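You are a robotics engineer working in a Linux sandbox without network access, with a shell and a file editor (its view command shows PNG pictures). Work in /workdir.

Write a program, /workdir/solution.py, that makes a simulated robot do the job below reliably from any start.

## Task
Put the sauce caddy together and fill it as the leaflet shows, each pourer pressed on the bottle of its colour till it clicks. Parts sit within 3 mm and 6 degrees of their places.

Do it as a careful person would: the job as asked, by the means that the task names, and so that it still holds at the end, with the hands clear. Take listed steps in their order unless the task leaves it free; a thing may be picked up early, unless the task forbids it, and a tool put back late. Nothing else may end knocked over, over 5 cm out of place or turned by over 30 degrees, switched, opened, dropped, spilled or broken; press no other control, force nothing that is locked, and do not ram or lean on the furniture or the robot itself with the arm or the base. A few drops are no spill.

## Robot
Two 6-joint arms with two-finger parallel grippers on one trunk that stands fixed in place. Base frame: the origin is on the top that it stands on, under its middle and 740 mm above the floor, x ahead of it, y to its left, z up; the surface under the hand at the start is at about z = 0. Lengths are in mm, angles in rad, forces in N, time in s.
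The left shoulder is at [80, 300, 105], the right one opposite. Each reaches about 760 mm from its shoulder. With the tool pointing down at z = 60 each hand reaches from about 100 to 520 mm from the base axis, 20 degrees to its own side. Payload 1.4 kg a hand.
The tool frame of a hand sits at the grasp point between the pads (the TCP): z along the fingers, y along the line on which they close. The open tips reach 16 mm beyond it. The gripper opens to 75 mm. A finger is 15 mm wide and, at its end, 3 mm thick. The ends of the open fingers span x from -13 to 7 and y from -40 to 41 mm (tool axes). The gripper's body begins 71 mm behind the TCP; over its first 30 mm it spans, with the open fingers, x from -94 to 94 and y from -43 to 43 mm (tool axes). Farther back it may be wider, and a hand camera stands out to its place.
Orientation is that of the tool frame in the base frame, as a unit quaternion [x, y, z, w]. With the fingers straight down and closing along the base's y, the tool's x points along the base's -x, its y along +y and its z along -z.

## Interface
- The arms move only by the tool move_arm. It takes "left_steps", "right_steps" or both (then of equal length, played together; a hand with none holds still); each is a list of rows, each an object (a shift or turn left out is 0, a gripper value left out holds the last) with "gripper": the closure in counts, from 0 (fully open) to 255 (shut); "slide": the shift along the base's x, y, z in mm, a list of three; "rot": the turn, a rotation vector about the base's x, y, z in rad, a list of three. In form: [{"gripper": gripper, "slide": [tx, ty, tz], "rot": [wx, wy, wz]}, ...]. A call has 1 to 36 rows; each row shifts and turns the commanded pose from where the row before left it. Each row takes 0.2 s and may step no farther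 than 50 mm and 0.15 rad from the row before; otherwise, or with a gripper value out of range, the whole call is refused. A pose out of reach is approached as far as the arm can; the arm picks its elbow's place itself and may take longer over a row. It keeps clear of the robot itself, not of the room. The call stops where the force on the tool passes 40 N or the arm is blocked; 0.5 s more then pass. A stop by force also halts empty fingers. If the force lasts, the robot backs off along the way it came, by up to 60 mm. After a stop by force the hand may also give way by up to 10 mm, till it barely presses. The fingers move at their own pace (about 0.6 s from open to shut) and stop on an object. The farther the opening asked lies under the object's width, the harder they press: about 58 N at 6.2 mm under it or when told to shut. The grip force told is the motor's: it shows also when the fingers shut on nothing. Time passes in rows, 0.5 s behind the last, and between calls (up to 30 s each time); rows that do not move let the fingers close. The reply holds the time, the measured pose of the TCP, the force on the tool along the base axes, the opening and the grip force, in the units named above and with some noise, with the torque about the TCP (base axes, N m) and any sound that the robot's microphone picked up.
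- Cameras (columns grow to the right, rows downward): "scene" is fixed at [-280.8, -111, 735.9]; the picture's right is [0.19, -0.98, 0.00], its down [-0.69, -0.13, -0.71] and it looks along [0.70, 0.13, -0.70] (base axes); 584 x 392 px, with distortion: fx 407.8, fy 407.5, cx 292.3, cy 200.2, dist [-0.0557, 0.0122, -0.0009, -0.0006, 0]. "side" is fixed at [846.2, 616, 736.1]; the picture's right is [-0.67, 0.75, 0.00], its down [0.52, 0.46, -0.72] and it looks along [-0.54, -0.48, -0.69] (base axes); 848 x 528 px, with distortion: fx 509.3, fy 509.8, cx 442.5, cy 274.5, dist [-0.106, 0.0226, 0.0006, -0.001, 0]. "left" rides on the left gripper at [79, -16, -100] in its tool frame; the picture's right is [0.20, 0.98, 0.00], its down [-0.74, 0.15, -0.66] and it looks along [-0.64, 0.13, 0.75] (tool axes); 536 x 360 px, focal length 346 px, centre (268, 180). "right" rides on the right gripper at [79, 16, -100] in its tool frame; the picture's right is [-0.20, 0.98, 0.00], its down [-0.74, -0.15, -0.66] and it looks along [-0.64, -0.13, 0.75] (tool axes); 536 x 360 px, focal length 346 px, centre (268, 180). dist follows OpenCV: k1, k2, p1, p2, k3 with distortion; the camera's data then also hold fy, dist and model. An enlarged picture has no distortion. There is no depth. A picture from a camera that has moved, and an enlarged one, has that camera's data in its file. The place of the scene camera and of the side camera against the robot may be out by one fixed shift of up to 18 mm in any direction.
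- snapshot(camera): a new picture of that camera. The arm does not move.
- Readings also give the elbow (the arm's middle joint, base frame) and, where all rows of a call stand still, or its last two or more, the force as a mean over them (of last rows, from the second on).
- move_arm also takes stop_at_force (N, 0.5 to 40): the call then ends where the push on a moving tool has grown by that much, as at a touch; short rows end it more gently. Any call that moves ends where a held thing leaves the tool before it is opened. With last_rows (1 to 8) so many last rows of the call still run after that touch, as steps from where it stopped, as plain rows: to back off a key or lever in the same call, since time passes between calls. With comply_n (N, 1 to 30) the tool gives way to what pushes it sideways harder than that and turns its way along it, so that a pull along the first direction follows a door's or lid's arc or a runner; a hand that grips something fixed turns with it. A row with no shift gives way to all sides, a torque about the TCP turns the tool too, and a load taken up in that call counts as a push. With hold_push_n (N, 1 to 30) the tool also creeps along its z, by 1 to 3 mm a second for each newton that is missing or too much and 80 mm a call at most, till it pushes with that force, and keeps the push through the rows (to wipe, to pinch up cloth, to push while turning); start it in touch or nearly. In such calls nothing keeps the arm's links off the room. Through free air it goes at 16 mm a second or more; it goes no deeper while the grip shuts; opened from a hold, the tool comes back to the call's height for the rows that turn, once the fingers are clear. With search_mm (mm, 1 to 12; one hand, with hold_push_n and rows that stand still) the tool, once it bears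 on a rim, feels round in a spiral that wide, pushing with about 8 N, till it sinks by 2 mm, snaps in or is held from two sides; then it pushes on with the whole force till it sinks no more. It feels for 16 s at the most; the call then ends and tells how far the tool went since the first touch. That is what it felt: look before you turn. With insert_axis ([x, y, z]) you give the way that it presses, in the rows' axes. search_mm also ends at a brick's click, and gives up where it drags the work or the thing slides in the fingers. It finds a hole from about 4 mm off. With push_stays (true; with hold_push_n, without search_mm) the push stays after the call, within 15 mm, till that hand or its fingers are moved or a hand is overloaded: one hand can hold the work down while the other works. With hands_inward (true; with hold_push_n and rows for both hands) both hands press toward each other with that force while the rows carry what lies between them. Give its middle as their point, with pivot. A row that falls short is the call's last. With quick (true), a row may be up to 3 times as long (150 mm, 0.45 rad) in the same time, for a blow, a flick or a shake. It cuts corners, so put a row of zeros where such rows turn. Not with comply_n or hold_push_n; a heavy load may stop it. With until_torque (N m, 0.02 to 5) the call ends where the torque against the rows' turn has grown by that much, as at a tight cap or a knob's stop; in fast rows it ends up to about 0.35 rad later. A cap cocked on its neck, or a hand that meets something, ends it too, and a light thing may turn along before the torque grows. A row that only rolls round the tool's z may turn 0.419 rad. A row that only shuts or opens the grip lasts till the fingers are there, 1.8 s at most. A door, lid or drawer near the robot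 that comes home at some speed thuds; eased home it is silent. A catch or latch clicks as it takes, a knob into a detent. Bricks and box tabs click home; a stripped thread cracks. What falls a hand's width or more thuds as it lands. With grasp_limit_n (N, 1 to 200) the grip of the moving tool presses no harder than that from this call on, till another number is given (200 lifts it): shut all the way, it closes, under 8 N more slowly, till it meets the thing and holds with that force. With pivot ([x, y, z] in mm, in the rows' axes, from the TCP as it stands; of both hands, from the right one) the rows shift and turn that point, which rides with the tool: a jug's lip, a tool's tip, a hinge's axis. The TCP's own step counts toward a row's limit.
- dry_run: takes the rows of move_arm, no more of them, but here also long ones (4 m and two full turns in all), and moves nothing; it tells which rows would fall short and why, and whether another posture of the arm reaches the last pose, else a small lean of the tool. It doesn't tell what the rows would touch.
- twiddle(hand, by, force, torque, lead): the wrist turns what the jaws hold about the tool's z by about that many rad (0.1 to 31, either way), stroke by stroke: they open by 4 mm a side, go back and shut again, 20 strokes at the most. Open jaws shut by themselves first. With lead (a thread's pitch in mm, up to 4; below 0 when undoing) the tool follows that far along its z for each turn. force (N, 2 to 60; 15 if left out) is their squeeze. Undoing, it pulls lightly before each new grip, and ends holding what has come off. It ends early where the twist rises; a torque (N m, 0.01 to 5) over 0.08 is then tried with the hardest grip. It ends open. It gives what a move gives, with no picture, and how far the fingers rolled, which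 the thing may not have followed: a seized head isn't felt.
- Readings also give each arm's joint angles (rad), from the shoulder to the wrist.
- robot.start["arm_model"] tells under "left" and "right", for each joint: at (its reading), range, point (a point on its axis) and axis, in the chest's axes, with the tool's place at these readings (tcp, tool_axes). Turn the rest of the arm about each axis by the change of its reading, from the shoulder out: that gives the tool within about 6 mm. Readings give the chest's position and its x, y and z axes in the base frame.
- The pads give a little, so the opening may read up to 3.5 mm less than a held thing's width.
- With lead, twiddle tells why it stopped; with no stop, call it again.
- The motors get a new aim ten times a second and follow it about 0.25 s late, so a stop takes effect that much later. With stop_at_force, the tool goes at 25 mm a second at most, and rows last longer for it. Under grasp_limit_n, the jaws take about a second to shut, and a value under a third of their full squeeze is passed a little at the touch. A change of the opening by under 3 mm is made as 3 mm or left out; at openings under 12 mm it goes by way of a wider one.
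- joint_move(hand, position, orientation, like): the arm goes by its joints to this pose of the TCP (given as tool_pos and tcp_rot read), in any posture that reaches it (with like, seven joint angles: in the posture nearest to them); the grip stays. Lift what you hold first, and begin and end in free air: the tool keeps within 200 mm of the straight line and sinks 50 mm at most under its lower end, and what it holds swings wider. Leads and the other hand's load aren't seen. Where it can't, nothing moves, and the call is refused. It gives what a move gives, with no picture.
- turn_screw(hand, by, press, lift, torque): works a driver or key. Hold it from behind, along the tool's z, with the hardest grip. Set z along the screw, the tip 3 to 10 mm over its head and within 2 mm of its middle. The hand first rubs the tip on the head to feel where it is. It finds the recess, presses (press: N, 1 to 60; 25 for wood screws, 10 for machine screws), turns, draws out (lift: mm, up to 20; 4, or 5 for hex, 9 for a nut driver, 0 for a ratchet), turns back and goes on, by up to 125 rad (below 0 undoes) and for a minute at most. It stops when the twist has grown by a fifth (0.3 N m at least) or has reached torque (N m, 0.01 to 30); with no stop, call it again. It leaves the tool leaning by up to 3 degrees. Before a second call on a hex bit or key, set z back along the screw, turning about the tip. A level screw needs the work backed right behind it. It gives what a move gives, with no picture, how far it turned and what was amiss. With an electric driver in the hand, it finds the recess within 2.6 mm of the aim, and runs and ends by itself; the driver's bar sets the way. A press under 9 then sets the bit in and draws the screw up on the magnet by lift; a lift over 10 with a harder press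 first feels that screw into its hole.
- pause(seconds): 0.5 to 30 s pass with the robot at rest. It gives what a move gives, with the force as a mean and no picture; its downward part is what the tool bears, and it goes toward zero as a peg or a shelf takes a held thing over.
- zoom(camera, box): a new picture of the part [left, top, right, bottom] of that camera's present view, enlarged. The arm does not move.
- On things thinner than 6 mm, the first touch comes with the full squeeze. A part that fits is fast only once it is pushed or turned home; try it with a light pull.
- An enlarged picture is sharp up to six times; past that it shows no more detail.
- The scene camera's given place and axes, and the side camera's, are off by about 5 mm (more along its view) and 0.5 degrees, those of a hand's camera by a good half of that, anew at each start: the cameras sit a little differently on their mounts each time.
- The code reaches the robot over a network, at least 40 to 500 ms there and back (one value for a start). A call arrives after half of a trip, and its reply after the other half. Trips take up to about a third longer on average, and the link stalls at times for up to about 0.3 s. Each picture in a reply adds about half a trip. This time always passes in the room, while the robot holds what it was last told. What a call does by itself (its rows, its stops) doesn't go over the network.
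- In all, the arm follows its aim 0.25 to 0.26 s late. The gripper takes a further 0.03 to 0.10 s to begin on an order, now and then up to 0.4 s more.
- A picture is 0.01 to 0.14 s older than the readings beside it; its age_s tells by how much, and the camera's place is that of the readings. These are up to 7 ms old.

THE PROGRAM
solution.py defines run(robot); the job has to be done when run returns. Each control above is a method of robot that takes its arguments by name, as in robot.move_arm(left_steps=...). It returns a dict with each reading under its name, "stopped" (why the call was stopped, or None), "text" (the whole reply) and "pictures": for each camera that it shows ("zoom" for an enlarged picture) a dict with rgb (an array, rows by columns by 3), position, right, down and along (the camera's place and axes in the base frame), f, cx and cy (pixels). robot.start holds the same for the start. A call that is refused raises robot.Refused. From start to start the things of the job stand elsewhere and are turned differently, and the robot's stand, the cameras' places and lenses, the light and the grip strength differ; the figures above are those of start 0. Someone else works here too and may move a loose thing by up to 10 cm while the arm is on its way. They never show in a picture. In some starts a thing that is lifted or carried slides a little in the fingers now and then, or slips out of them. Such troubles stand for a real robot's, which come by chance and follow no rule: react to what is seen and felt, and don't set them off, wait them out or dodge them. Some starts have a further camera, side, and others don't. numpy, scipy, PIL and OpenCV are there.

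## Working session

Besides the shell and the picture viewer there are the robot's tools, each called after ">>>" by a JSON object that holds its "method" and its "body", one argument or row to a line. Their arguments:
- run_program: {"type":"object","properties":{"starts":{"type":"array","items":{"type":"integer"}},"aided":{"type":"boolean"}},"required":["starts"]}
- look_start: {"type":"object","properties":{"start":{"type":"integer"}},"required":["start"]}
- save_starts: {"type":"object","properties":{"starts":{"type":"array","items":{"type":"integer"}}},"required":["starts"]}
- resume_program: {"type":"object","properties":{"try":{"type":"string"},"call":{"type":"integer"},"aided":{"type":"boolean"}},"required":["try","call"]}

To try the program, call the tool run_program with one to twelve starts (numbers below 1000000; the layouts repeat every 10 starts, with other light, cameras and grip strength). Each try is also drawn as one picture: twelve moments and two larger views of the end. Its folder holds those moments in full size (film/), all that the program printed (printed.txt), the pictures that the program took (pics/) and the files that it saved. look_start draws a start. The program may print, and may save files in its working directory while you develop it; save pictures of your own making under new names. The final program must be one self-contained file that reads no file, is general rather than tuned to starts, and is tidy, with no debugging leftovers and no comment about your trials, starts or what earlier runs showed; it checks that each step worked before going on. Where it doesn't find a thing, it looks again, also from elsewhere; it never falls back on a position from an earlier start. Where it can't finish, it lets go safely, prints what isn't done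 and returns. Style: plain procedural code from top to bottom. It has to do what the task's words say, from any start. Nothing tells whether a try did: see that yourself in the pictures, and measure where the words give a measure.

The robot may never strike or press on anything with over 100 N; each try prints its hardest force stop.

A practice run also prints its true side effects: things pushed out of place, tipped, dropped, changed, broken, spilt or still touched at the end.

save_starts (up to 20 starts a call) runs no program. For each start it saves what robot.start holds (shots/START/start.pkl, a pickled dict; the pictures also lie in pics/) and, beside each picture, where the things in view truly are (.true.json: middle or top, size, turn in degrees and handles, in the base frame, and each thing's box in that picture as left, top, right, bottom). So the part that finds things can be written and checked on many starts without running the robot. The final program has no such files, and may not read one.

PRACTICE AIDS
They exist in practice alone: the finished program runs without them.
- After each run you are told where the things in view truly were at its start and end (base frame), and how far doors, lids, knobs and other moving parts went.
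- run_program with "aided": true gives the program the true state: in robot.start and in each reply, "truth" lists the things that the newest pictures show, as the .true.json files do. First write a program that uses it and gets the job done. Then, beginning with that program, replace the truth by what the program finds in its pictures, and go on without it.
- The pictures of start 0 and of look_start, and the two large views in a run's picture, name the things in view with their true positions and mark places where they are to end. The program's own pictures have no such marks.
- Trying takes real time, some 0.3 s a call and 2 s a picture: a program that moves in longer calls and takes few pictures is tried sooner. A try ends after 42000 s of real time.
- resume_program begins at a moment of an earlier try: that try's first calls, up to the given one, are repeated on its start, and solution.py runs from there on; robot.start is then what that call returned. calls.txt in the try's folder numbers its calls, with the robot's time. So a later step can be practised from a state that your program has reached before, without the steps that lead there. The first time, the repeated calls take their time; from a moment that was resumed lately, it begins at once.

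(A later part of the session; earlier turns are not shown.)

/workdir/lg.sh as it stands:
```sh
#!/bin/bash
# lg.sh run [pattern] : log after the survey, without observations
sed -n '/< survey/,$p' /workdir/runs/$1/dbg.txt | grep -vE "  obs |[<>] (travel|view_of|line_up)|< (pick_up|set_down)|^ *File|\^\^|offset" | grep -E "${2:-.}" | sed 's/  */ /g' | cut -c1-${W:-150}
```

```bash
cd /workdir; cat src/e_vision.py
```

```text
# ------------------------------------------------------------------ calling the robot

class Setback(Exception):
    """Something did not go as planned; the robot has to look again before it goes on."""


def need(condition, trouble):
    if not condition:
        raise Setback(trouble)


def call(control, **arguments):
    try:
        return getattr(rig["robot"], control)(**arguments)
    except rig["robot"].Refused as refusal:
        raise Setback(f"{control} was refused: {refusal}") from refusal


# ------------------------------------------------------------------ seeing

FITS, FITS_WELL = 0.5, 0.75
FIT_FLOOR = np.diag(sigmas(0.25, 0.1) ** 2)
COMPASS = np.array([(np.cos(a), np.sin(a)) for a in np.arange(12) * np.pi / 6])
TABLE = grid(np.arange(-160, 840, 8), np.arange(-470, 620, 8), [0])


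def given_pose(shot):
    T = shift(*shot["position"])
    T[:3, :3] = Rotation.from_matrix(np.array([shot["right"], shot["down"], shot["along"]]).T).as_matrix()
    return T


def tones(rgb):
    """Hue (two values) and brightness, as logarithms."""
    level = np.log(rgb.astype("f4") + 4)
    return np.stack([level[..., 0] - level[..., 1], level[..., 2] - level[..., 1], level.max(-1)], -1)


def planned_picture(camera, shot):
    return dict(camera=camera, f=shot["f"], centre=np.array([shot["cx"], shot["cy"]]) - 0.5,
                size=np.array(shot["rgb"].shape[1::-1]), arms={hand: dict(arms[hand]) for hand in SIDE})


def zoom_box(camera, point, radius):
    """The box that shows a ball about a point in a fixed camera, or None if it is out of view."""
    shot = rig["shots"][camera]
    size = np.array(shot["rgb"].shape[1::-1])
    p = apply(inv(rig["eyes"][camera] @ belief[camera]), point[None])[0]
    flat = p[:2] / p[2]
    square, bend = flat @ flat, shot.get("dist", (0, 0))
    middle = (shot["cx"], shot["cy"]) + shot["f"] * flat * (1 + bend[0] * square + bend[1] * square ** 2)
    if p[2] < 100 or square > 1.5 or (middle < 0).any() or (middle > size).any():
        return None
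    half = size / 2 * np.clip(2 * shot["f"] * radius / p[2] / size[1], 1 / 6, 1)
    middle = np.clip(middle, half, size - half)
    return np.r_[middle - half, middle + half].astype(int).tolist()


def take_picture(camera, point=None, radius=None):
    """A picture of a hand's camera, or of a fixed camera enlarged about a point."""
    if camera in SIDE:
        shot = call("snapshot", camera=camera)["pictures"][camera]
        note_angles(camera, angles_for(camera, given_pose(shot) @ inv(rig["eyes"][camera]))[0])
    else:
        frame = zoom_box(camera, point, radius)
        if frame is None:
            return None
        shot = call("zoom", camera=camera, box=frame)["pictures"]["zoom"]
    sample = tones(shot["rgb"][::6, ::6]).reshape(-1, 3) - np.r_[rig["casts"][camera], 0]
    grey = np.percentile(sample[length(sample[:, :2]) < max(0.15, length(sample[:, :2]).min() + 0.01), 2], 55)
    return dict(planned_picture(camera, shot), rgb=cv2.GaussianBlur(shot["rgb"], (0, 0), 0.9),
                grey=np.r_[rig["casts"][camera], grey])


def project(picture, points):
    return points[..., :2] / np.maximum(points[..., 2:], 1) * picture["f"] + picture["centre"]


def in_frame(picture, pixels, border=3):
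    return ((pixels > border) & (pixels < picture["size"] - 1 - border)).all(-1)


def in_sight(picture, points, ignore=()):
    """Which points lie in a picture with neither the robot nor a known thing before them."""
    camera = camera_pose(picture)
    eye, shown = camera[:3, 3], in_frame(picture, project(picture, apply(inv(camera), points)))
    if not shown.any():
        return shown
    rays = points[shown] - eye
    depth = length(rays)[:, None]
    clear = np.ones(len(rays), bool)
    for hand, posture in picture["arms"].items():
        centres, radii = arm_balls(hand, true_angles(hand, posture), hand_balls(hand, posture["opening"]))
        radii = radii + (1.5 if hand == picture["camera"] else 5)
        gaps = length(centres - eye)
        ahead = rays @ (centres - eye).T / depth
        hit = (gaps ** 2 - ahead ** 2 < radii ** 2) & (ahead > 0) & (ahead < depth) & (gaps > radii + 15)
        clear &= ~hit.any(1)
    for solid in STAND + solids_of([name for name in rests_on if name not in ignore], picture["arms"]):
        offset, size = solid[0][:3, 3] - eye, length(solid[1])
        near = clear & (offset @ offset - (rays @ offset / depth[:, 0]) ** 2 < size ** 2)
        if near.any():
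            clear[near] = ~shadowed(eye + rays[near], eye, solid)
    shown[shown] = clear
    return shown


def cell_of(picture, pixels):
    return np.moveaxis(np.clip(pixels + 0.5, 0, picture["size"] - 1).astype(int), -1, 0)


def tint(picture, pixels, colour):
    """How well the pixels have a colour, from 0 to 1."""
    column, row = cell_of(picture, pixels)
    tone = tones(picture["rgb"][row, column]) - picture["grey"]
    if colour in HUES:
        hue = np.array(HUES[colour])
        strength = tone[..., :2] @ hue / (hue @ hue)
        stray = length(tone[..., :2] - strength[..., None] * hue) / (0.05 + 0.09 * length(hue))
        return np.exp(-0.5 * (stray ** 2 + (np.log(np.maximum(strength, 0.01)) / 0.3) ** 2))
    level = (tone[..., 2] - 0.1) / 0.35 if colour == "white" else (-tone[..., 2] - 0.25) / 0.45
    return np.clip(level, 0, 1) * np.exp(-0.5 * (length(tone[..., :2]) / 0.15) ** 2)


def edge_maps(picture):
    """For each of six directions, how near each pixel is to an edge that runs across it, from 0 to 255."""
    if "edges" not in picture:
        level = np.log(picture["rgb"].mean(-1, dtype="f4") + 20)
        slopes = np.stack([cv2.Sobel(level, -1, *order) for order in ((1, 0), (0, 1))], -1) / 4
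        parts = abs(slopes @ COMPASS[:6].T.astype("f4"))
        across = np.maximum(parts - 1.5 * np.roll(parts, 3, -1), 0) ** 2
        strength = (255 * across / (across + 0.045 ** 2)).astype("u1")
        picture["edges"] = cv2.GaussianBlur(cv2.dilate(strength, np.ones((5, 5))), (0, 0), 2)
    return picture["edges"]


def contour_likeness(name, picture, poses):
    """How much of a thing's outline has edges along it, and not across it."""
    eyes = -(poses[:, None, :3, 3] @ poses[:, :3, :3])[:, 0]
    elevations = np.arcsin(eyes[:, 2] / length(eyes))
    points, directions = np.moveaxis(contours(name)[abs(elevations[:, None] - ELEVATIONS).argmin(1)], 1, 0)
    facing = poses @ rot(Z, np.arctan2(eyes[:, 1], eyes[:, 0]) * ("profile" in MODELS[name]))
    pixels = project(picture, apply(facing, points))
    tangents = project(picture, apply(facing, points + directions)) - pixels
    way = np.round(np.arctan2(tangents[..., 1], tangents[..., 0]) * 6 / np.pi).astype(int)
    column, row = cell_of(picture, pixels)
    maps = edge_maps(picture)
    lengthwise, crosswise = maps[row, column, (way + 3) % 6] / 255, maps[row, column, way % 6] / 255
    return ((lengthwise - crosswise) * in_frame(picture, pixels)).mean(1)


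def likeness(name, picture, poses, shown=slice(None), margin=0.3):
    """How much of a thing's colour there is within its outline and not round it; white is told by its contour."""
    model = MODELS[name]
    if model["colour"] == "white" and "profile" in model:
        return 2 * np.maximum(contour_likeness(name, picture, poses), 0) ** 2
    pixels = project(picture, apply(poses, model["paint"]))
    middle = pixels.mean(1, keepdims=True)
    reach = (pixels - middle) @ COMPASS.T
    rim = np.take_along_axis(pixels, reach.argmax(1)[..., None], 1)
    halo = rim + COMPASS * (2 + margin * reach.max(1).min(1))[:, None, None]
    shares = []
    for spots in ((middle + (1 - margin / 2) * (pixels - middle))[:, shown], halo):
        counted = in_frame(picture, spots)
        shares.append((tint(picture, spots, model["colour"]) * counted).sum(1) / (counted.sum(1) + 1))
    return shares[0] * (1 - shares[1]) ** (2 if "profile" in model else 1)


def roughly_aligned(name, picture, pose, spread):
    """The pose, among those that are likely, at which a thing best covers its colour."""
    shown = in_sight(picture, apply(pose_of(name, picture["arms"]), MODELS[name]["paint"]), [name])
    root, best = np.linalg.cholesky(spread), np.zeros(6)
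    for scale, margin in ((1.3, 0.3), (0.5, 0.1), (0.25, 0.03), (0.15, 0.03)):
        tries = best + scale * chance.normal(size=(400, 6))
        scores = likeness(name, picture, pose @ from_step(tries @ root.T), shown, margin) - 0.004 * (tries ** 2).sum(1)
        best = tries[np.argsort(-scores)[:6]].mean(0)
    return pose @ from_step(root @ best)


def edges_across(image, pixels, normals, reach):
    """The edges that lie within reach pixels across an outline: their offsets and their weights."""
    steps = np.arange(-reach - 2, reach + 3)
    strip = 0
    for aside in (-1.5, 0, 1.5):
        spots = pixels[:, None] + normals[:, None] * steps[:, None] + aside * normals[:, None, ::-1] * (1, -1)
        colours = cv2.remap(image, spots.astype("f4"), None, cv2.INTER_LINEAR, borderMode=cv2.BORDER_REPLICATE)
        strip = strip + colours / np.float32(3)
    change = strip[:, 2:] - strip[:, :-2]
    grey = change.mean(-1)
    size = np.sqrt(grey ** 2 + 2 * length(change - grey[..., None]) ** 2)
    before, here, after = size[:, :-2], size[:, 1:-1], size[:, 2:]
    offsets = steps[2:-2] + np.clip(0.5 * (before - after) / np.minimum(before - 2 * here + after, -1e-6), -0.5, 0.5)
    contrast = here * ((here >= before) & (here > after)) / (strip[:, 2:-2].mean(-1) + 20)
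    return offsets, contrast ** 2 / (contrast ** 2 + 0.06 ** 2)


def visible_outline(name, picture):
    """The part of a thing's outline that a picture should show, or None if that is too little."""
    pose = pose_of(name, picture["arms"])
    points, directions = outline(name, inv(seen_from(picture, name))[:3, 3])
    shown = in_sight(picture, apply(pose, points))
    return (points[shown], directions[shown]) if shown.sum() >= max(20, 0.15 * len(points)) else None


def fit_outline(name, picture, points, directions, spread):
    """Fit a thing's outline to the edges of a picture, from several first guesses.

    Gives its pose against the camera, the inverse covariance of that,
    and the share of the outline that lies on edges.
    """
    def geometry(T):
        inside = apply(T, points)
        pixels = project(picture, inside)
        tangents = project(picture, apply(T, points + 0.1 * directions)) - pixels
        normals = tangents[:, ::-1] * (1, -1) / (length(tangents)[:, None] + 1e-9)
        pull = np.c_[normals, -(normals * inside[:, :2]).sum(1) / inside[:, 2]] * picture["f"] / inside[:, 2:]
        pull = pull @ T[:3, :3]
        return pixels, normals, np.c_[pull, np.cross(points, pull)]

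    def descend(pose, widest):
        for width in np.r_[np.geomspace(max(widest, 1.5 * finest), finest, 5), finest]:
            pixels, normals, slopes = geometry(pose)
            offsets, strengths = edges_across(picture["rgb"], pixels, normals, int(2.5 * width + 2))
            strengths *= in_frame(picture, pixels)[:, None]
            step, drift = np.zeros(6), to_step(inv(expected) @ pose)
            for _ in range(3):
                claims = strengths * np.exp(-0.5 * ((offsets - (slopes @ step)[:, None]) / width) ** 2)
                support = claims.sum(1) / (claims.sum(1) + 0.15)
                targets = (claims * offsets).sum(1) / (claims.sum(1) + 1e-9)
                weighted = slopes.T * support * min(0.5, 60 / len(points)) / width ** 2
                step = np.linalg.solve(weighted @ slopes + prior, weighted @ targets - prior @ drift)
            pose = pose @ from_step(step)
        drift = to_step(inv(expected) @ pose)
        return support.mean() - 0.002 * drift @ prior @ drift, drift, weighted @ slopes, support.mean()

    first = expected = seen_from(picture, name)
    pixel_mm = np.median(apply(expected, points)[:, 2]) / picture["f"]
    motion = geometry(expected)[2].T @ geometry(expected)[2] / len(points)  # pixels squared for a step
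    blur, prior, finest = np.sqrt(np.trace(motion @ spread)), np.linalg.inv(3 * spread), np.hypot(0.8, 0.3 / pixel_mm)
    rough = blur > max(4, 2.5 / pixel_mm)
    if rough:
        first = roughly_aligned(name, picture, expected, spread)
    best = descend(first, 1.5 * min(blur, max(3, 3 / pixel_mm)))
    for _ in range(40 if rough else 4):
        if best[3] < (0.85 if rough else 0.82):
            size = chance.uniform(1, np.clip(blur * pixel_mm, 4, 6)) / pixel_mm
            jump = chance.multivariate_normal(np.zeros(6), np.linalg.inv(motion / size ** 2 + prior / 2))
            rival = descend(expected @ from_step(best[1] + jump), chance.uniform(1, 3) / pixel_mm)
            best = rival if rival[0] > best[0] else best
    _, drift, information, support = best
    unpulled = np.linalg.solve(information + 1e-2 * prior, prior @ drift)
    return expected @ from_step(drift + unpulled), information, support


def fit_noise(name, picture, points):
    """The covariance that every fit has; a thing's distance shows only in its size."""
    middle = points.mean(0)
    depth = np.r_[0.15 * (middle - inv(seen_from(picture, name))[:3, 3]) / length(points - middle).mean(), 0, 0, 0]
    return FIT_FLOOR + np.outer(depth, depth)


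def observe(name, picture):
    """Look for a thing where it is believed to be, and learn from it if it is there.

    Gives the share of its outline that fits, or None if the picture can't tell.
    """
    lines = picture and visible_outline(name, picture)
    if not lines:
        return None
    if picture["camera"] in SIDE:
        age_slack(picture["camera"], picture["arms"][picture["camera"]]["q"])
    slope = sensitivity(picture, name)
    spread = slope @ covariance @ slope.T + fit_noise(name, picture, lines[0])
    pose, information, support = fit_outline(name, picture, *lines, spread)
    miss = to_step(inv(seen_from(picture, name)) @ pose)
    weight = information @ np.linalg.inv(np.eye(6) + spread @ information)
    if miss @ weight @ miss > 30:
        return min(support, FITS - 0.15)
    if support > FITS:
        absorb(slope, miss, weight)
    return support



def confirm(name, pictures):
    """How well the pictures that show most of a thing agree that it is where it is believed to be.

    Gives the share of its outline that fits; 0 if they don't agree, and then nothing is learnt; None if none can tell.
    """
    def detail(picture):
        lines = visible_outline(name, picture)
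        return len(lines[0]) * min(picture["f"] / length(seen_from(picture, name)[:3, 3]), 2) if lines else 0

    before = remember()
    shares = [observe(name, picture) for picture in sorted(pictures, key=detail, reverse=True)[:8]]
    shares = [share for share in shares if share is not None]
    if not shares:
        return None
    if np.mean(shares + [FITS - 0.08]) > FITS:
        return np.mean(shares)
    recall(before)
    return 0.0


def adjust(names, pictures, spread):
    """Find the errors of the rig and the poses of these things anew, so that they agree with all the pictures at once.
< truncated lines 307-328 >
...ey]] = belief[key] - first if first.ndim == 1 else to_step(inv(first) @ belief[key])
        total, pull = np.diag(1 / first_doubts[free] ** 2), -offset[free] / first_doubts[free] ** 2
        for name, picture, pose, information in sightings:
            slope, miss = sensitivity(picture, name), to_step(inv(seen_from(picture, name)) @ pose)
            noise = FIT_FLOOR + slope[:, slack] * first_doubts[slack] ** 2 @ slope[:, slack].T
            weight = information @ np.linalg.inv(np.eye(6) + noise @ information)
            weighted = slope[:, free].T @ weight / (1 + miss @ weight @ miss / limit)
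            total, pull = total + weighted @ slope[:, free], pull + weighted @ miss
        step = np.zeros(len(covariance))
        step[free] = np.linalg.solve(total, pull)
        for key in belief:
            belief[key] = nudged(belief[key], step[SPAN[key]])
    covariance[:] = np.diag(first_doubts ** 2)
    covariance[np.ix_(free, free)] = 2 * np.linalg.inv(total)


def close_ups(names):
    """Pictures of these things by each fixed camera that has a view of the first."""
    points = np.vstack([apply(pose_of(name), MODELS[name]["skin"]) for name in names])
    middle = (points.min(0) + points.max(0)) / 2
    cameras = [c for c in rig["fixed"] if visible_outline(names[0], planned_picture(c, rig["shots"][c]))]
    pictures = [take_picture(camera, middle, length(points - middle).max()) for camera in cameras]
    return [picture for picture in pictures if picture]


def candidates(name, pictures):
    """The upright poses, on the table or the caddy's floor, at which the pictures best show a thing."""
    model, parts = MODELS[name], {part: inv(pose_of(name)) @ pose_of(part) for part in [name] + carried_by(name)}
    small, size = "profile" in model, length(model["skin"][:, :2]).max()
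    turns = np.arange(1 if small else 8) * np.pi / 4
    in_caddy = small & (abs(apply(inv(pose_of("caddy")), TABLE)) < (93, 64, 50)).all(1)
    floors = TABLE + np.outer(in_caddy, (0, 0, 6))
    spots = floors + model["paint"].mean(0) * (0, 0, 1)
    cameras, hits = [inv(camera_pose(picture)) for picture in pictures], 0
    for picture, camera in zip(pictures, cameras):
        pixels = project(picture, apply(camera, spots))
        hits = hits + tint(picture, pixels, model["colour"]) * in_frame(picture, pixels)
    solids = STAND + solids_of([other for other in rests_on if other not in parts])
    free = np.min([distance(spots, solid) for solid in solids], 0) > 13
    chosen = chance.permutation(np.flatnonzero(free & ((hits > 0.3) | (model["colour"] == "white"))))
    if name in rig["last seen"]:
        chosen = chosen[np.argsort(length(spots[chosen] - rig["last seen"][name][:3, 3]))]
    chosen = chosen[:16000 // len(turns) // len(parts)]
    if not len(chosen):
        return []
    floors, spots, sights = floors[chosen], spots[chosen], []
    for picture, camera in zip(pictures, cameras):
        eye = inv(camera)[:3, 3]
        behind = eye + (spots - eye) * (eye[2] - floors[:, 2:] - 2) / (eye[2] - spots[:, 2:])
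        sights.append(in_sight(picture, behind if small and name not in rig["last seen"] else spots, parts))
    sights = np.array(sights)

    def score(places, index):
        total, poses = np.zeros(len(places)), shift(*places[:, :3].T) @ rot(Z, places[:, 3])
        for picture, camera, shown in zip(pictures, cameras, sights[:, index]):
            if shown.any():
                for part, pose in parts.items():
                    total[shown] += likeness(part, picture, camera @ poses[shown] @ pose)
        return total / len(parts) - 0.08 * sights[:, index].sum(0)

    index = np.repeat(np.arange(len(spots)), len(turns))
    places = np.c_[floors[index], np.tile(turns, len(spots))]
    scores, found = score(places, index), []
    while len(found) < 8 and scores.max() > 0.03:
        k = scores.argmax()
        best = places[k]
        for scale in (0.1,) if small else (0.3, 0.12, 0.05):
            tries = best + scale * chance.normal(size=(100, 4)) * (size, size, 0, 0 if small else 1.2)
            marks = score(tries, np.full(len(tries), index[k]))
            best = tries[marks.argmax()]
        found.append((marks.max(), shift(*best[:3]) @ rot(Z, best[3])))
        scores[(length(places[:, :2] - places[k, :2]) < max(size, 35)) & (places[:, 3] == places[k, 3])] = 0
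    return [pose for _, pose in sorted(found, key=lambda entry: -entry[0])]


def traces(name, pictures, low, high, step):
    """A grid of points, and how much of a thing's colour the pictures show at each that no known thing explains."""
    colour, axes = MODELS[name]["colour"], [np.arange(a, b, step) for a, b in zip(low, high)]
    points, tints = grid(*axes), []
    for picture in pictures:
        pixels = project(picture, apply(inv(camera_pose(picture)), points))
        shown, values = in_frame(picture, pixels), np.zeros(len(points), "f4")
        values[shown] = tint(picture, pixels[shown], colour)
        tints.append(1.25 * values / (values + 0.25) - 0.4)
    hits = np.argsort(-sum(tints))[:15000]
    total, count, alike = 0, 1.5, solids_of([other for other in rests_on if MODELS[other]["colour"] == colour])
    for picture, values in zip(pictures, tints):
        eye = camera_pose(picture)[:3, 3]
        weights = in_sight(picture, points[hits]) * (1.0 if picture["camera"] in SIDE else 0.6)
        explained = np.any([shadowed(2 * points[hits] - eye, eye, solid) for solid in alike], 0)
        total, count = total + weights * np.minimum(values[hits], ~explained), count + weights
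    field = np.full(len(points), -0.2)
    field[hits] = total / count
    return points, field.reshape([len(axis) for axis in axes])


def likeliest_spot(name, pictures):
    """Where in the room the pictures show most of a lost thing's colour, not far from where it was last seen."""
    size = length(np.ptp(shell(name), axis=0))
    step = 7 if size < 60 else 9
    points, field = traces(name, pictures, TABLE.min(0) + 5, TABLE.max(0) + (0, 0, 130), step)
    amounts = uniform_filter(np.maximum(field, 0) ** 2, int(size / step / 2) + 1, mode="constant").ravel()
    return points[(amounts / (1 + (length(points[:, :2] - rig["last seen"][name][:2, 3]) / 200) ** 2)).argmax()]


def tumbled(name, pictures):
    """The poses in which a thing that may have fallen best matches the colours and edges of the pictures."""
    spot, centring = likeliest_spot(name, pictures), shift(*-shell(name).mean(0))
    size = length(apply(centring, shell(name))).max()
    low, step = np.maximum(spot - 1.5 * size - 10, (-np.inf, -np.inf, 0)), max(2.5, size / 16)
    points, field = traces(name, pictures, low, spot + 1.5 * size + 10, step)
    near = points[length(points - spot) < size][::20]
    details = [in_sight(picture, near).mean() * min(2, picture["f"] / length(camera_pose(picture)[:3, 3] - spot))
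               for picture in pictures]
    views = [pictures[k] for k in np.argsort(details)[-5:]]

    def score(poses, by_edges):
        cells = (apply(poses @ centring, shell(name)) - low) / step
        marks = map_coordinates(field, cells.reshape(-1, 3).T, order=1, cval=-0.3).reshape(len(poses), -1).mean(1)
        for view in views if by_edges else []:
            marks += contour_likeness(name, view, inv(camera_pose(view)) @ poses @ centring) / len(views)
        return marks

    weights = np.maximum(field.ravel(), 0) ** 2 + 1e-9
    poses = shift(*chance.choice(points, 3000, p=weights / weights.sum()).T)
    poses[:, :3, :3] = Rotation.from_quat(chance.normal(size=(len(poses), 4))).as_matrix()
    scores = score(poses, False)
    for kept, count, scale in ((300, 10, 0.25), (150, 20, 0.15), (50, 40, 0.1), (25, 40, 0.05), (25, 30, 0.03)):
        poses = poses[np.argsort(-scores)[:kept]]
        if kept == 50:
            poses = np.concatenate([poses, poses @ rot(X, np.pi)])
        steps = scale * chance.normal(size=(len(poses), count, 6)) * np.repeat((size / 2, 1), 3)
        steps[:, 0] = 0
        tries = poses[:, None] @ from_step(steps.reshape(-1, 6)).reshape(-1, count, 4, 4)
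        marks = score(tries.reshape(-1, 4, 4), scale < 0.2).reshape(-1, count)
        poses, scores = tries[np.arange(len(tries)), marks.argmax(1)], marks.max(1)
    found = []
    for pose in poses[np.argsort(-scores)]:
        if all(lean(inv(other) @ pose) > 0.3 or length((other - pose)[:3, 3]) > size / 4 for other in found):
            found.append(pose)
    return np.array(found[:5]) @ centring


def on_table(mm, degrees=0.0, pose=np.eye(4)):
    """Sigmas for a thing that slides and turns on a level top, in its own axes."""
    return (sigmas((mm, mm, 0.1), (0.05, 0.05, degrees)).reshape(2, 3) ** 2 @ pose[:3, :3] ** 2).ravel() ** 0.5


def rack():
    for board, place in IN_HOLDER.items():
        put(board, "holder", place, sigmas((2, 0.5, 0.2), (1, 0.1, 0.4)))


def what_is_under(name, pose):
    """The caddy or the holder if a part at this pose is over it, else None."""
    middle = apply(pose, shell(name)).mean(0)
    for carrier in ("caddy", "holder") if name in PLACES else ():
        if (abs(apply(inv(pose_of(carrier)), middle[None])[0, :2]) < MODELS[carrier]["skin"].max(0)[:2]).all():
            return carrier
    return None


def upside_down(name, pictures):
    """Whether a pot shows more of its body's colour where its lid should be than where its foot should be."""
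    if name not in POTS or name not in rig["last seen"] or MODELS[name]["colour"] == "white":
        return False
    rings = ((22.3, 5), (22.3, 8), (14, -2.5), (8, -2.5))
    foot, amounts = np.vstack([np.c_[radius * COMPASS, np.full(12, z)] for radius, z in rings]), []
    for points, usual in ((apply(turned_over(name), foot), 0.0), (foot, 0.42)):
        tints = 5 * [usual]
        for picture in pictures:
            spots = apply(pose_of(name, picture["arms"]), points)
            pixels = project(picture, apply(inv(camera_pose(picture)), spots[in_sight(picture, spots)]))
            tints += list(tint(picture, pixels, MODELS[name]["colour"]))
        amounts.append(np.mean(tints))
    return amounts[0] > amounts[1]


def guesses(name, pictures):
    """Where a lost thing may be, the likeliest first: what it rests on, its pose, and the sigmas."""
    last = rig["last seen"].get(name)
    if name in PLACES and last is not None:
        seats = [PLACES[name]] + ([("holder", IN_HOLDER[name])] if name in BOARDS else [])
        for carrier, place in seats:
            if length((pose_of(carrier) @ place - last)[:2, 3]) < 80:
                yield carrier, pose_of(carrier) @ place, sigmas((1.5, 1.5 if name in SMALL else 0.7, 0.3), 0.3)
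        for pose in tumbled(name, pictures):
            for way_up in [pose, pose @ turned_over(name)] if name in POTS else [pose]:
                yield what_is_under(name, pose), way_up, sigmas(3, 6)
    for pose in [] if name in BOARDS else candidates(name, pictures)[:8 if last is None else 4]:
        if name == "caddy" and last is not None and np.cos(heading(pose) - heading(last)) < 0:
            pose = pose @ rot(Z, np.pi)
        yield "caddy" if pose[2, 3] > 3 else None, pose, on_table(6, 0 if name in SMALL else 6)


def search(name, pictures, least):
    """Find a lost thing: the guess is kept whose outline fits best, if more than the least share of it does."""
    before = remember()
    best = (least, before)
    for carrier, pose, sigma in guesses(name, pictures):
        put(name, carrier, inv(pose_of(carrier)) @ pose, sigma)
        parts = [name] + carried_by(name)
        views = [picture for picture in pictures if visible_outline(name, picture)]
        views += close_ups(parts) if len(views) < 5 else []
        share = confirm(name, views)
        if share and not upside_down(name, views):
            shares = [share] + [confirm(part, views) for part in parts[1:]]
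            share = np.mean([share for share in shares if share is not None])
            best = (share + 0.02, remember()) if share > best[0] else best
        say('guess', name, carrier, 'lean %.0f' % np.degrees(lean(pose_of(name))), pose_of(name)[:3, 3], share)
        recall(before)
        if best[0] > FITS_WELL - 0.03:
            break
    recall(best[1])
    return not is_lost(name)


def place_leaflet(guess, pictures):
    """Fit the leaflet's outline from a guess, and learn nothing else from it."""
    before = remember()
    put("leaflet", None, guess, on_table(15, 2))
    confirm("leaflet", pictures)
    pose = pose_of("leaflet")
    recall(before)
    put("leaflet", None, pose, on_table(0))


def find_leaflet(pictures):
    """Find the leaflet, which faces the work, by its coloured drawings on white paper."""
    drawings, paper, round_it = MODELS["leaflet"]["marks"]
    looks = []
    for picture in pictures:
        pixels = grid(*map(np.arange, picture["size"]))
        tone = tones(picture["rgb"]) - picture["grey"]
        warm = np.clip((tone[..., 0] - tone[..., 1] - 0.1) / 0.2, 0, 1).T
        looks.append((picture, warm, tint(picture, pixels, "white").reshape(warm.shape)))

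    def score(places):
        total = 0
        for picture, warm, white in looks:
            poses = inv(camera_pose(picture)) @ shift(places[:, 0], places[:, 1], 0) @ rot(Z, places[:, 2])
            for points, image in ((drawings, warm), (paper, 0.7 * white - warm), (round_it, -0.3 * white - 0.5 * warm)):
                pixels = project(picture, apply(poses, points))
                column, row = cell_of(picture, pixels)
                total = total + (image[column, row] * in_frame(picture, pixels)).mean(1)
        return total / len(looks)

    places = grid(np.arange(200, 900, 20), np.arange(-520, 600, 20), np.arange(-0.9, 0.91, 0.12))
    places[:, 2] += np.arctan2(places[:, 1], places[:, 0] - 330) - np.pi / 2
    places = places[length(places[:, :2] - (300, 0)) > 250]
    for scale in (1.0, 0.5, 0.2):
        scores = np.concatenate([score(part) for part in np.array_split(places, 10)])
        leaders = places[np.argsort(-scores)[:30]]
        places = np.repeat(leaders, 40, 0) + scale * chance.normal(size=(1200, 3)) * (10, 10, 0.05)
    if scores.max() < 0.25:
        return False
    place_leaflet(shift(*leaders[0, :2], 0) @ rot(Z, leaders[0, 2]), pictures)
    return True


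def label_side(pictures):
    """Above 0 if the pictures show the caddy's red label on its -y side, below 0 if on the other."""
    vote = 0.0
    for picture in pictures:
        for s in (-1, 1):
            spots = apply(pose_of("caddy"), grid(np.linspace(-50, 50, 21), [65 * s], (16, 19, 27, 30)))
            pixels = project(picture, apply(inv(camera_pose(picture)), spots[in_sight(picture, spots)]))
            facing = inv(seen_from(picture, "caddy"))[:3, 3] - (0, 64 * s, 23)
            if len(pixels) > 20 and s * facing[1] > 0.15 * length(facing):
                vote -= s * np.mean(tint(picture, pixels, "red") - 0.5 * tint(picture, pixels, "bamboo"))
    return vote
```

```bash
cd /workdir; for s in 94 96 97 99; do echo "== $s"; W=200 ./lg.sh 034_start$s "INSPECT|placed|SETBACK|STOPPED.*(left the|block)" | sed 's/lean.*true/true/' | cut -c1-130; tail -14 runs/034_start$s/dbg.txt | grep -v obs | cut -c1-160 | sed 's/  */ /g'; done 2>&1 | head -190; cat dev/stat.py
```

```text
== 94
 257 placed first divider bel [ 0.3 -0.1 -0.1] true [ 0.2 0.3 -0. ] tilt 0 0
 285 placed chilli pot bel [ 0.1 -0.6 0. ] true [ 1.6 -1.7 0.1] tilt 0 0
 375 placed second divider bel [0.2 0.1 0.1] true [0. 0.6 0. ] tilt 0 0
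 473 placed handle board bel [0. 0.2 0.3] true [-1.1 0.9 0. ] tilt 0 0
 521 placed red bottle bel [ 1.7 0.3 -0.1] true [ 2.1 1. -0.1] tilt 0 0
 550 placed red bottle bel [ 0.5 0.9 -0. ] true [-0.9 2. -0.1] tilt 0 0
 570 STOPPED stopped in row 17 (right hand): the held thing left the tool; the commanded pose is now the measured one
 571 SETBACK the blue bottle slipped out
 643 placed blue bottle bel [ 0.7 -0.3 -0. ] true [1.5 0.2 0. ] tilt 0 0
 686 placed yellow bottle bel [ 0.9 0.5 -0. ] true [0.9 0.2 0.1] tilt 0 0
 741 placed red bottle bel [ 0.7 -0.1 0. ] true [ 1.1 0.1 -0. ] tilt 0 0
 911 placed blue bottle bel [0.6 0.4 0. ] true [0.5 1.1 0. ] tilt 0 0
 990 placed yellow bottle bel [ 0.2 -2.9 0. ] true [-0.2 -2.8 0.2] tilt 0 0
1018 placed yellow bottle bel [ 0.1 -1.7 0. ] true [-0.2 -1.8 0.2] tilt 0 0
1046 placed yellow bottle bel [ 1.4 -1.5 0. ] true [ 0.9 -1.8 0.2] tilt 0 0
1067 placed yellow bottle bel [-0.5 -1.7 0. ] true [-0.1 -1.8 0.2] tilt 0 0
1121 placed chilli pot bel [-0.7 1.3 -0. ] true [-1.8 2.7 -0.2] tilt 0 0
1164 placed pepper shaker bel [-0.8 1.2 0. ] true [-1.4 1.7 -0. ] tilt 0 0
1200 placed toothpick pot bel [ 0.2 -0.3 0. ] true [ 0.3 -1. 0.2] tilt 0 0
1236 placed toothpick pot bel [ 0.1 -0.8 -0. ] true [-0.1 -0.1 0. ] tilt 0 0
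1265 INSPECT ['yellow bottle', 'pepper shaker'] [0.4 0.2 0.4 0.6 1.1 2. 0. 0. 0. 1.4 1.8 1.1]
1294 placed yellow bottle bel [ 0.5 -1.5 0. ] true [ 0.8 -0.8 0.2] tilt 0 0
1320 placed yellow bottle bel [ 1. -2.3 0. ] true [ 0.8 -1.8 0.2] tilt 0 0
1350 placed yellow bottle bel [ 1.6 -1.4 0. ] true [ 1.8 -0.8 0.2] tilt 0 0
1377 placed yellow bottle bel [ 0.7 -1.5 0. ] true [ 0.8 -0.8 0.2] tilt 0 0
1403 placed pepper shaker bel [ 0.4 0.5 -0. ] true [ 0.6 1.7 -0.1] tilt 0 0
1430 INSPECT [] [0.4 0.2 0.6 0.4 0.8 1.7 0. 0. 0. 1.5 1.3 1. ]
1438 truth pepper shaker err [9.4 0. 0. ] tilt 0
1438 truth toothpick pot err [ 9.3 -0.1 -0. ] tilt 0
1438 truth red bottle err [ 9.1 -0.3 0.1] tilt 0
1438 truth red pourer err [ 9.3 -0.4 0.9] tilt 0
1438 truth blue bottle err [8.8 0.6 0.1] tilt 0
1438 truth blue pourer err [9. 0.8 0.8] tilt 0
1438 truth yellow bottle err [ 8.4 -0. -0.2] tilt 0
1438 truth yellow pourer err [8.5 0.1 0.9] tilt 0
1438 cpu 135
1438 left offset [-0.44, -0.28, -0.37, -2.12, 0.67, 1.77] sag [0.0, 0.03, 0.07, 0.14, 1.37, -0.0] backlash [-0.07, 0.29, -0.0, -0.01, 0.05, -0.0] slack [0.02, 0
1438 right offset [0.16, 0.05, -0.23, -3.91, -1.99, -4.47] sag [0.0, 0.03, 0.02, 0.39, 0.84, 0.01] backlash [-0.07, 0.35, -0.0, -0.02, 0.06, 0.0] slack [-0.03, 
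1438 stand [-2.9 1.8 1.6 0.2 -0.6 -0.7]
1438 scene [ 0.5 18.8 -7.9 -0.1 0.2 0.6]
1438 side [0. 0. 0. 0. 0. 0.]
== 96
 304 placed first divider bel [-0. 0.3 0. ] true [-0.1 0.8 -0.1] tilt 0 0
 367 placed second divider bel [-0.1 0.2 0.1] true [0. 0.3 0.1] tilt 0 0
 417 placed handle board bel [ 0.3 -0.3 -0.1] true [-0.1 -0.2 0. ] tilt 0 0
 455 placed red bottle bel [-0.7 -0.4 0. ] true [-1.4 -0.6 -0.1] tilt 0 0
 486 placed blue bottle bel [ 0.5 -0.4 -0. ] true [-0.6 0.5 0.3] tilt 0 0
 531 placed blue bottle bel [ 0.3 -0.5 0. ] true [-0.4 -1.1 0. ] tilt 0 0
 573 placed yellow bottle bel [-0.9 -2. 0. ] true [-1.4 -1.4 0.2] tilt 0 0
 599 placed yellow bottle bel [-1.2 -0. 0. ] true [-2.4 -0.4 0.2] tilt 0 0
 607 SETBACK the red pourer is not where it was
 725 placed red bottle bel [1.6 0.8 0. ] true [1.7 1.2 0. ] tilt 0 0
 749 placed red bottle bel [ 1.6 0.2 -0. ] true [1.7 0.3 0. ] tilt 0 0
 772 placed red bottle bel [ 1.6 -0.4 -0. ] true [1.7 0.3 0. ] tilt 0 0
 795 placed red bottle bel [ 1. -0.3 0. ] true [1.7 0.3 0. ] tilt 0 0
 918 placed blue bottle bel [-1.3 -0.7 0. ] true [-1.3 -1.1 0.1] tilt 0 0
1014 placed yellow bottle bel [-0.7 -1.6 0.1] true [-1.5 -2.3 0.1] tilt 0 0
1043 placed yellow bottle bel [-0.9 0.1 0. ] true [-1.4 -0.4 0.2] tilt 0 0
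1088 placed chilli pot bel [-0.3 -1.7 0. ] true [-0.6 -0.8 -0.2] tilt 0 0
1108 placed chilli pot bel [ 1.1 -0.9 0. ] true [ 0.4 -0.8 -0.2] tilt 0 0
1147 placed pepper shaker bel [ 0.7 -1.5 0. ] true [ 0.4 -1. -0.1] tilt 0 0
1167 placed pepper shaker bel [-0.5 0.6 -0. ] true [-1.6 1.9 -0.1] tilt 0 0
1202 placed toothpick pot bel [-0.3 0.4 0. ] true [1.1 2.4 0.2] tilt 0 0
1241 placed toothpick pot bel [-0.2 -0.4 -0. ] true [-1.7 -0.3 0. ] tilt 0 0
1268 INSPECT [] [0.3 0.2 0.5 1.2 1.6 0.9 0. 0. 0. 1.5 1.7 0.4]
1276 truth pepper shaker err [-6.9 4.6 0.3] tilt 0
1276 truth toothpick pot err [-5.9 5.2 0.3] tilt 0
1276 truth red bottle err [-6.9 5.6 0.1] tilt 0
1276 truth red pourer err [-6.9 5.5 1.2] tilt 0
1276 truth blue bottle err [-6.5 5.6 0.2] tilt 0
1276 truth blue pourer err [-6.5 5.5 1. ] tilt 0
1276 truth yellow bottle err [-6.9 5.6 0.1] tilt 0
1276 truth yellow pourer err [-7. 5.7 1.1] tilt 0
1276 cpu 128
1276 left offset [-0.95, 1.17, -0.92, 3.84, 3.65, 4.32] sag [0.0, 0.01, 0.16, 0.19, -0.48, 0.02] backlash [-0.06, -0.33, -0.0, 0.03, 0.21, 0.01] slack [-0.01, -
1276 right offset [1.96, 0.72, -1.41, -1.34, 0.12, -0.57] sag [0.0, 0.02, 0.31, -0.17, 0.59, -0.02] backlash [-0.11, 0.0, -0.01, 0.09, 0.09, -0.01] slack [-0.04
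1276 stand [ 0.8 5.2 -1.5 -0.4 -0.8 -1.8]
1276 scene [10. 9.4 -0.4 -0.3 0.2 -0.6]
1276 side [0. 0. 0. 0. 0. 0.]
== 97
 277 placed first divider bel [-0.1 0.3 0.1] true [-0.3 0.4 0. ] tilt 0 0
 344 placed second divider bel [-0.1 0.4 0.1] true [-0.7 -0.5 -0. ] tilt 0 0
 403 placed handle board bel [-0. -0.3 0.2] true [-0.1 -0.1 0. ] tilt 0 0
 485 placed red bottle bel [-0.4 -0.8 -0.1] true [-1.2 -0.7 0.1] tilt 0 0
 538 placed blue bottle bel [-0.4 -0.2 -0. ] true [-0.6 -0.7 -0. ] tilt 0 0
 582 placed yellow bottle bel [-0.7 0.3 -0. ] true [-1.9 0.1 -0.1] tilt 0 0
 712 placed red bottle bel [ 0.9 -1.4 0. ] true [ 0.7 -2. 0.1] tilt 0 0
 741 placed red bottle bel [ 0.6 -0.1 0. ] true [ 0.7 -0. 0.1] tilt 0 0
 848 placed blue bottle bel [-0.7 -0.5 0. ] true [-0.7 -0.8 -0.1] tilt 0 0
 969 placed yellow bottle bel [-0.7 1.4 0. ] true [-1.1 0.5 -0.2] tilt 0 0
 997 placed yellow bottle bel [-1.1 -0.6 0. ] true [-2.1 -1.5 -0.2] tilt 0 0
1040 placed chilli pot bel [0.3 0.5 0. ] true [0. 0.2 0.2] tilt 0 0
1079 placed pepper shaker bel [0.7 0.2 0. ] true [ 0.6 -1.3 -0. ] tilt 0 0
1123 placed toothpick pot bel [-1.5 -0.5 0. ] true [-1.7 -0.9 -0.2] tilt 0 0
1144 placed toothpick pot bel [-0.3 -1.8 0. ] true [-0.7 -1.9 -0.2] tilt 0 0
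1171 placed toothpick pot bel [-0.1 -0.6 0. ] true [ 0.3 -0.9 -0.2] tilt 0 0
1202 INSPECT [] [0.3 0.4 0.3 0.6 0.6 1.7 0. 0. 0. 0.8 0.6 0.6]
1210 truth pepper shaker err [8.6 5.9 0.2] tilt 0
1210 truth toothpick pot err [8.1 4.9 0.3] tilt 0
1210 truth red bottle err [9.6 5.5 0. ] tilt 0
1210 truth red pourer err [9.5 5.3 0.9] tilt 0
1210 truth blue bottle err [8.9 5.2 0.2] tilt 0
1210 truth blue pourer err [9.1 5.3 0.9] tilt 0
1210 truth yellow bottle err [9.1 5.5 0.3] tilt 0
1210 truth yellow pourer err [9. 5.5 1. ] tilt 0
1210 cpu 109
1210 left offset [-0.35, 0.74, -0.78, -0.09, 0.25, -4.24] sag [0.0, 0.03, 0.12, 0.38, 1.21, -0.01] backlash [-0.04, -0.0, -0.0, -0.2, 0.12, -0.01] slack [0.0, -
1210 right offset [0.08, 0.29, -0.27, -1.29, -1.33, -1.41] sag [0.0, 0.05, 0.04, 0.41, 0.9, 0.01] backlash [-0.03, 0.0, -0.0, 0.02, 0.1, 0.0] slack [-0.04, -0.0
1210 stand [ 6.6 3.8 0.6 0. -1. -0.4]
1210 scene [ 0.9 16.6 -0.9 -0.2 -0.5 -0.1]
1210 side [0. 0. 0. 0. 0. 0.]
== 99
 296 placed first divider bel [-0.3 0. 0. ] true [ 0.4 -0.6 -0. ] tilt 0 0
 386 placed second divider bel [-0.1 -0.2 -0.1] true [-0.3 -0.4 -0. ] tilt 0 0
 446 placed handle board bel [ 0.3 -0.7 0. ] true [1. 0. 0.] tilt 0 0
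 501 placed red bottle bel [-1.1 -3.1 -0. ] true [-0.8 -3.5 0. ] tilt 0 0
 537 placed red bottle bel [-0.2 0. -0. ] true [ 0.1 -0.5 0. ] tilt 0 0
 583 placed blue bottle bel [-0.7 -0.6 -0. ] true [-1.6 -0.3 0. ] tilt 0 0
 624 placed yellow bottle bel [-0.1 0.4 -0. ] true [-0.2 0.9 0. ] tilt 0 0
 703 placed red bottle bel [-0.2 1.1 0. ] true [-1. 0.6 -0. ] tilt 0 0
 764 placed blue bottle bel [-1.7 0.6 0. ] true [-1.6 0.7 0. ] tilt 0 0
 793 placed blue bottle bel [-1.2 -1. 0. ] true [-1.6 -1.3 0. ] tilt 0 0
 818 placed blue bottle bel [0.1 0.1 0. ] true [-0.6 0.7 -0. ] tilt 0 0
 885 placed yellow bottle bel [ 0.4 -0.8 0. ] true [-0.1 -1.2 -0.1] tilt 0 0
 926 placed chilli pot bel [ 0.7 -0.6 -0. ] true [ 1.2 -0.9 0. ] tilt 0 0
 965 placed pepper shaker bel [ 0.2 -0.1 -0. ] true [-0.4 0.3 -0. ] tilt 0 0
1004 placed toothpick pot bel [ 1.2 -0.4 0. ] true [ 2. 0.5 -0.1] tilt 0 0
1036 INSPECT [] [0.2 0.2 0.7 1.3 0.4 1.2 0. 0. 0. 1.1 1.1 1.6]
1043 truth pepper shaker err [-7. -3.1 0.3] tilt 0
1043 truth toothpick pot err [-6.6 -3.8 0.4] tilt 0
1043 truth red bottle err [-6.1 -2.6 0.2] tilt 0
1043 truth red pourer err [-6.3 -2.5 1. ] tilt 0
1043 truth blue bottle err [-6.4 -3.6 0.2] tilt 0
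1043 truth blue pourer err [-6.8 -3.4 1.2] tilt 0
1043 truth yellow bottle err [-6.3 -3.1 0.3] tilt 0
1043 truth yellow pourer err [-6.2 -2.9 1.1] tilt 0
1043 cpu 97
1043 left offset [-1.28, 0.08, -1.19, 1.43, -0.5, 1.9] sag [0.0, 0.02, 0.22, 0.42, 1.04, 0.01] backlash [-0.04, 0.11, -0.0, -0.11, 0.1, 0.01] slack [0.04, -0.02
1043 right offset [1.08, 0.22, -1.04, -0.89, 0.15, -1.25] sag [0.0, 0.04, 0.16, 0.21, 1.49, 0.0] backlash [-0.08, -0.04, -0.0, -0.11, 0.03, 0.0] slack [0.02, 0.
1043 stand [-5.5 -0.4 -0.7 -0. -0.7 -1.1]
1043 scene [-2.3 4.8 -5.4 -0.6 0.1 -0.2]
1043 side [0. 0. 0. 0. 0. 0.]
import sys,glob,re,os
import numpy as np
names=["first divider","second divider","handle board","red bottle","blue bottle","yellow bottle","red pourer","blue pourer","yellow pourer","chilli pot","pepper shaker","toothpick pot"]
for pat in sys.argv[1:]:
  for d in sorted(glob.glob('/workdir/runs/'+pat)):
    if not os.path.exists(d+'/dbg.txt'): continue
    t=open(d+'/dbg.txt').read()
    sc=re.search(r'SCORE (.*)',t); worst=max(float(x) for x in re.findall(r' (\d+\.\d)',sc.group(0))) if sc and sc.group(1) else -1
    print(os.path.basename(d),'lined',' '.join('%d'%t.count('lined '+n) for n in names),'| picks',' '.join('%d'%t.count('gripped '+n) for n in names),'| setb',t.count('SETBACK'),'worst',worst,'T',re.findall(r'^ *(\d+) ',t,re.M)[-1], 'TRACE' if 'Traceback' in t else '')
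```

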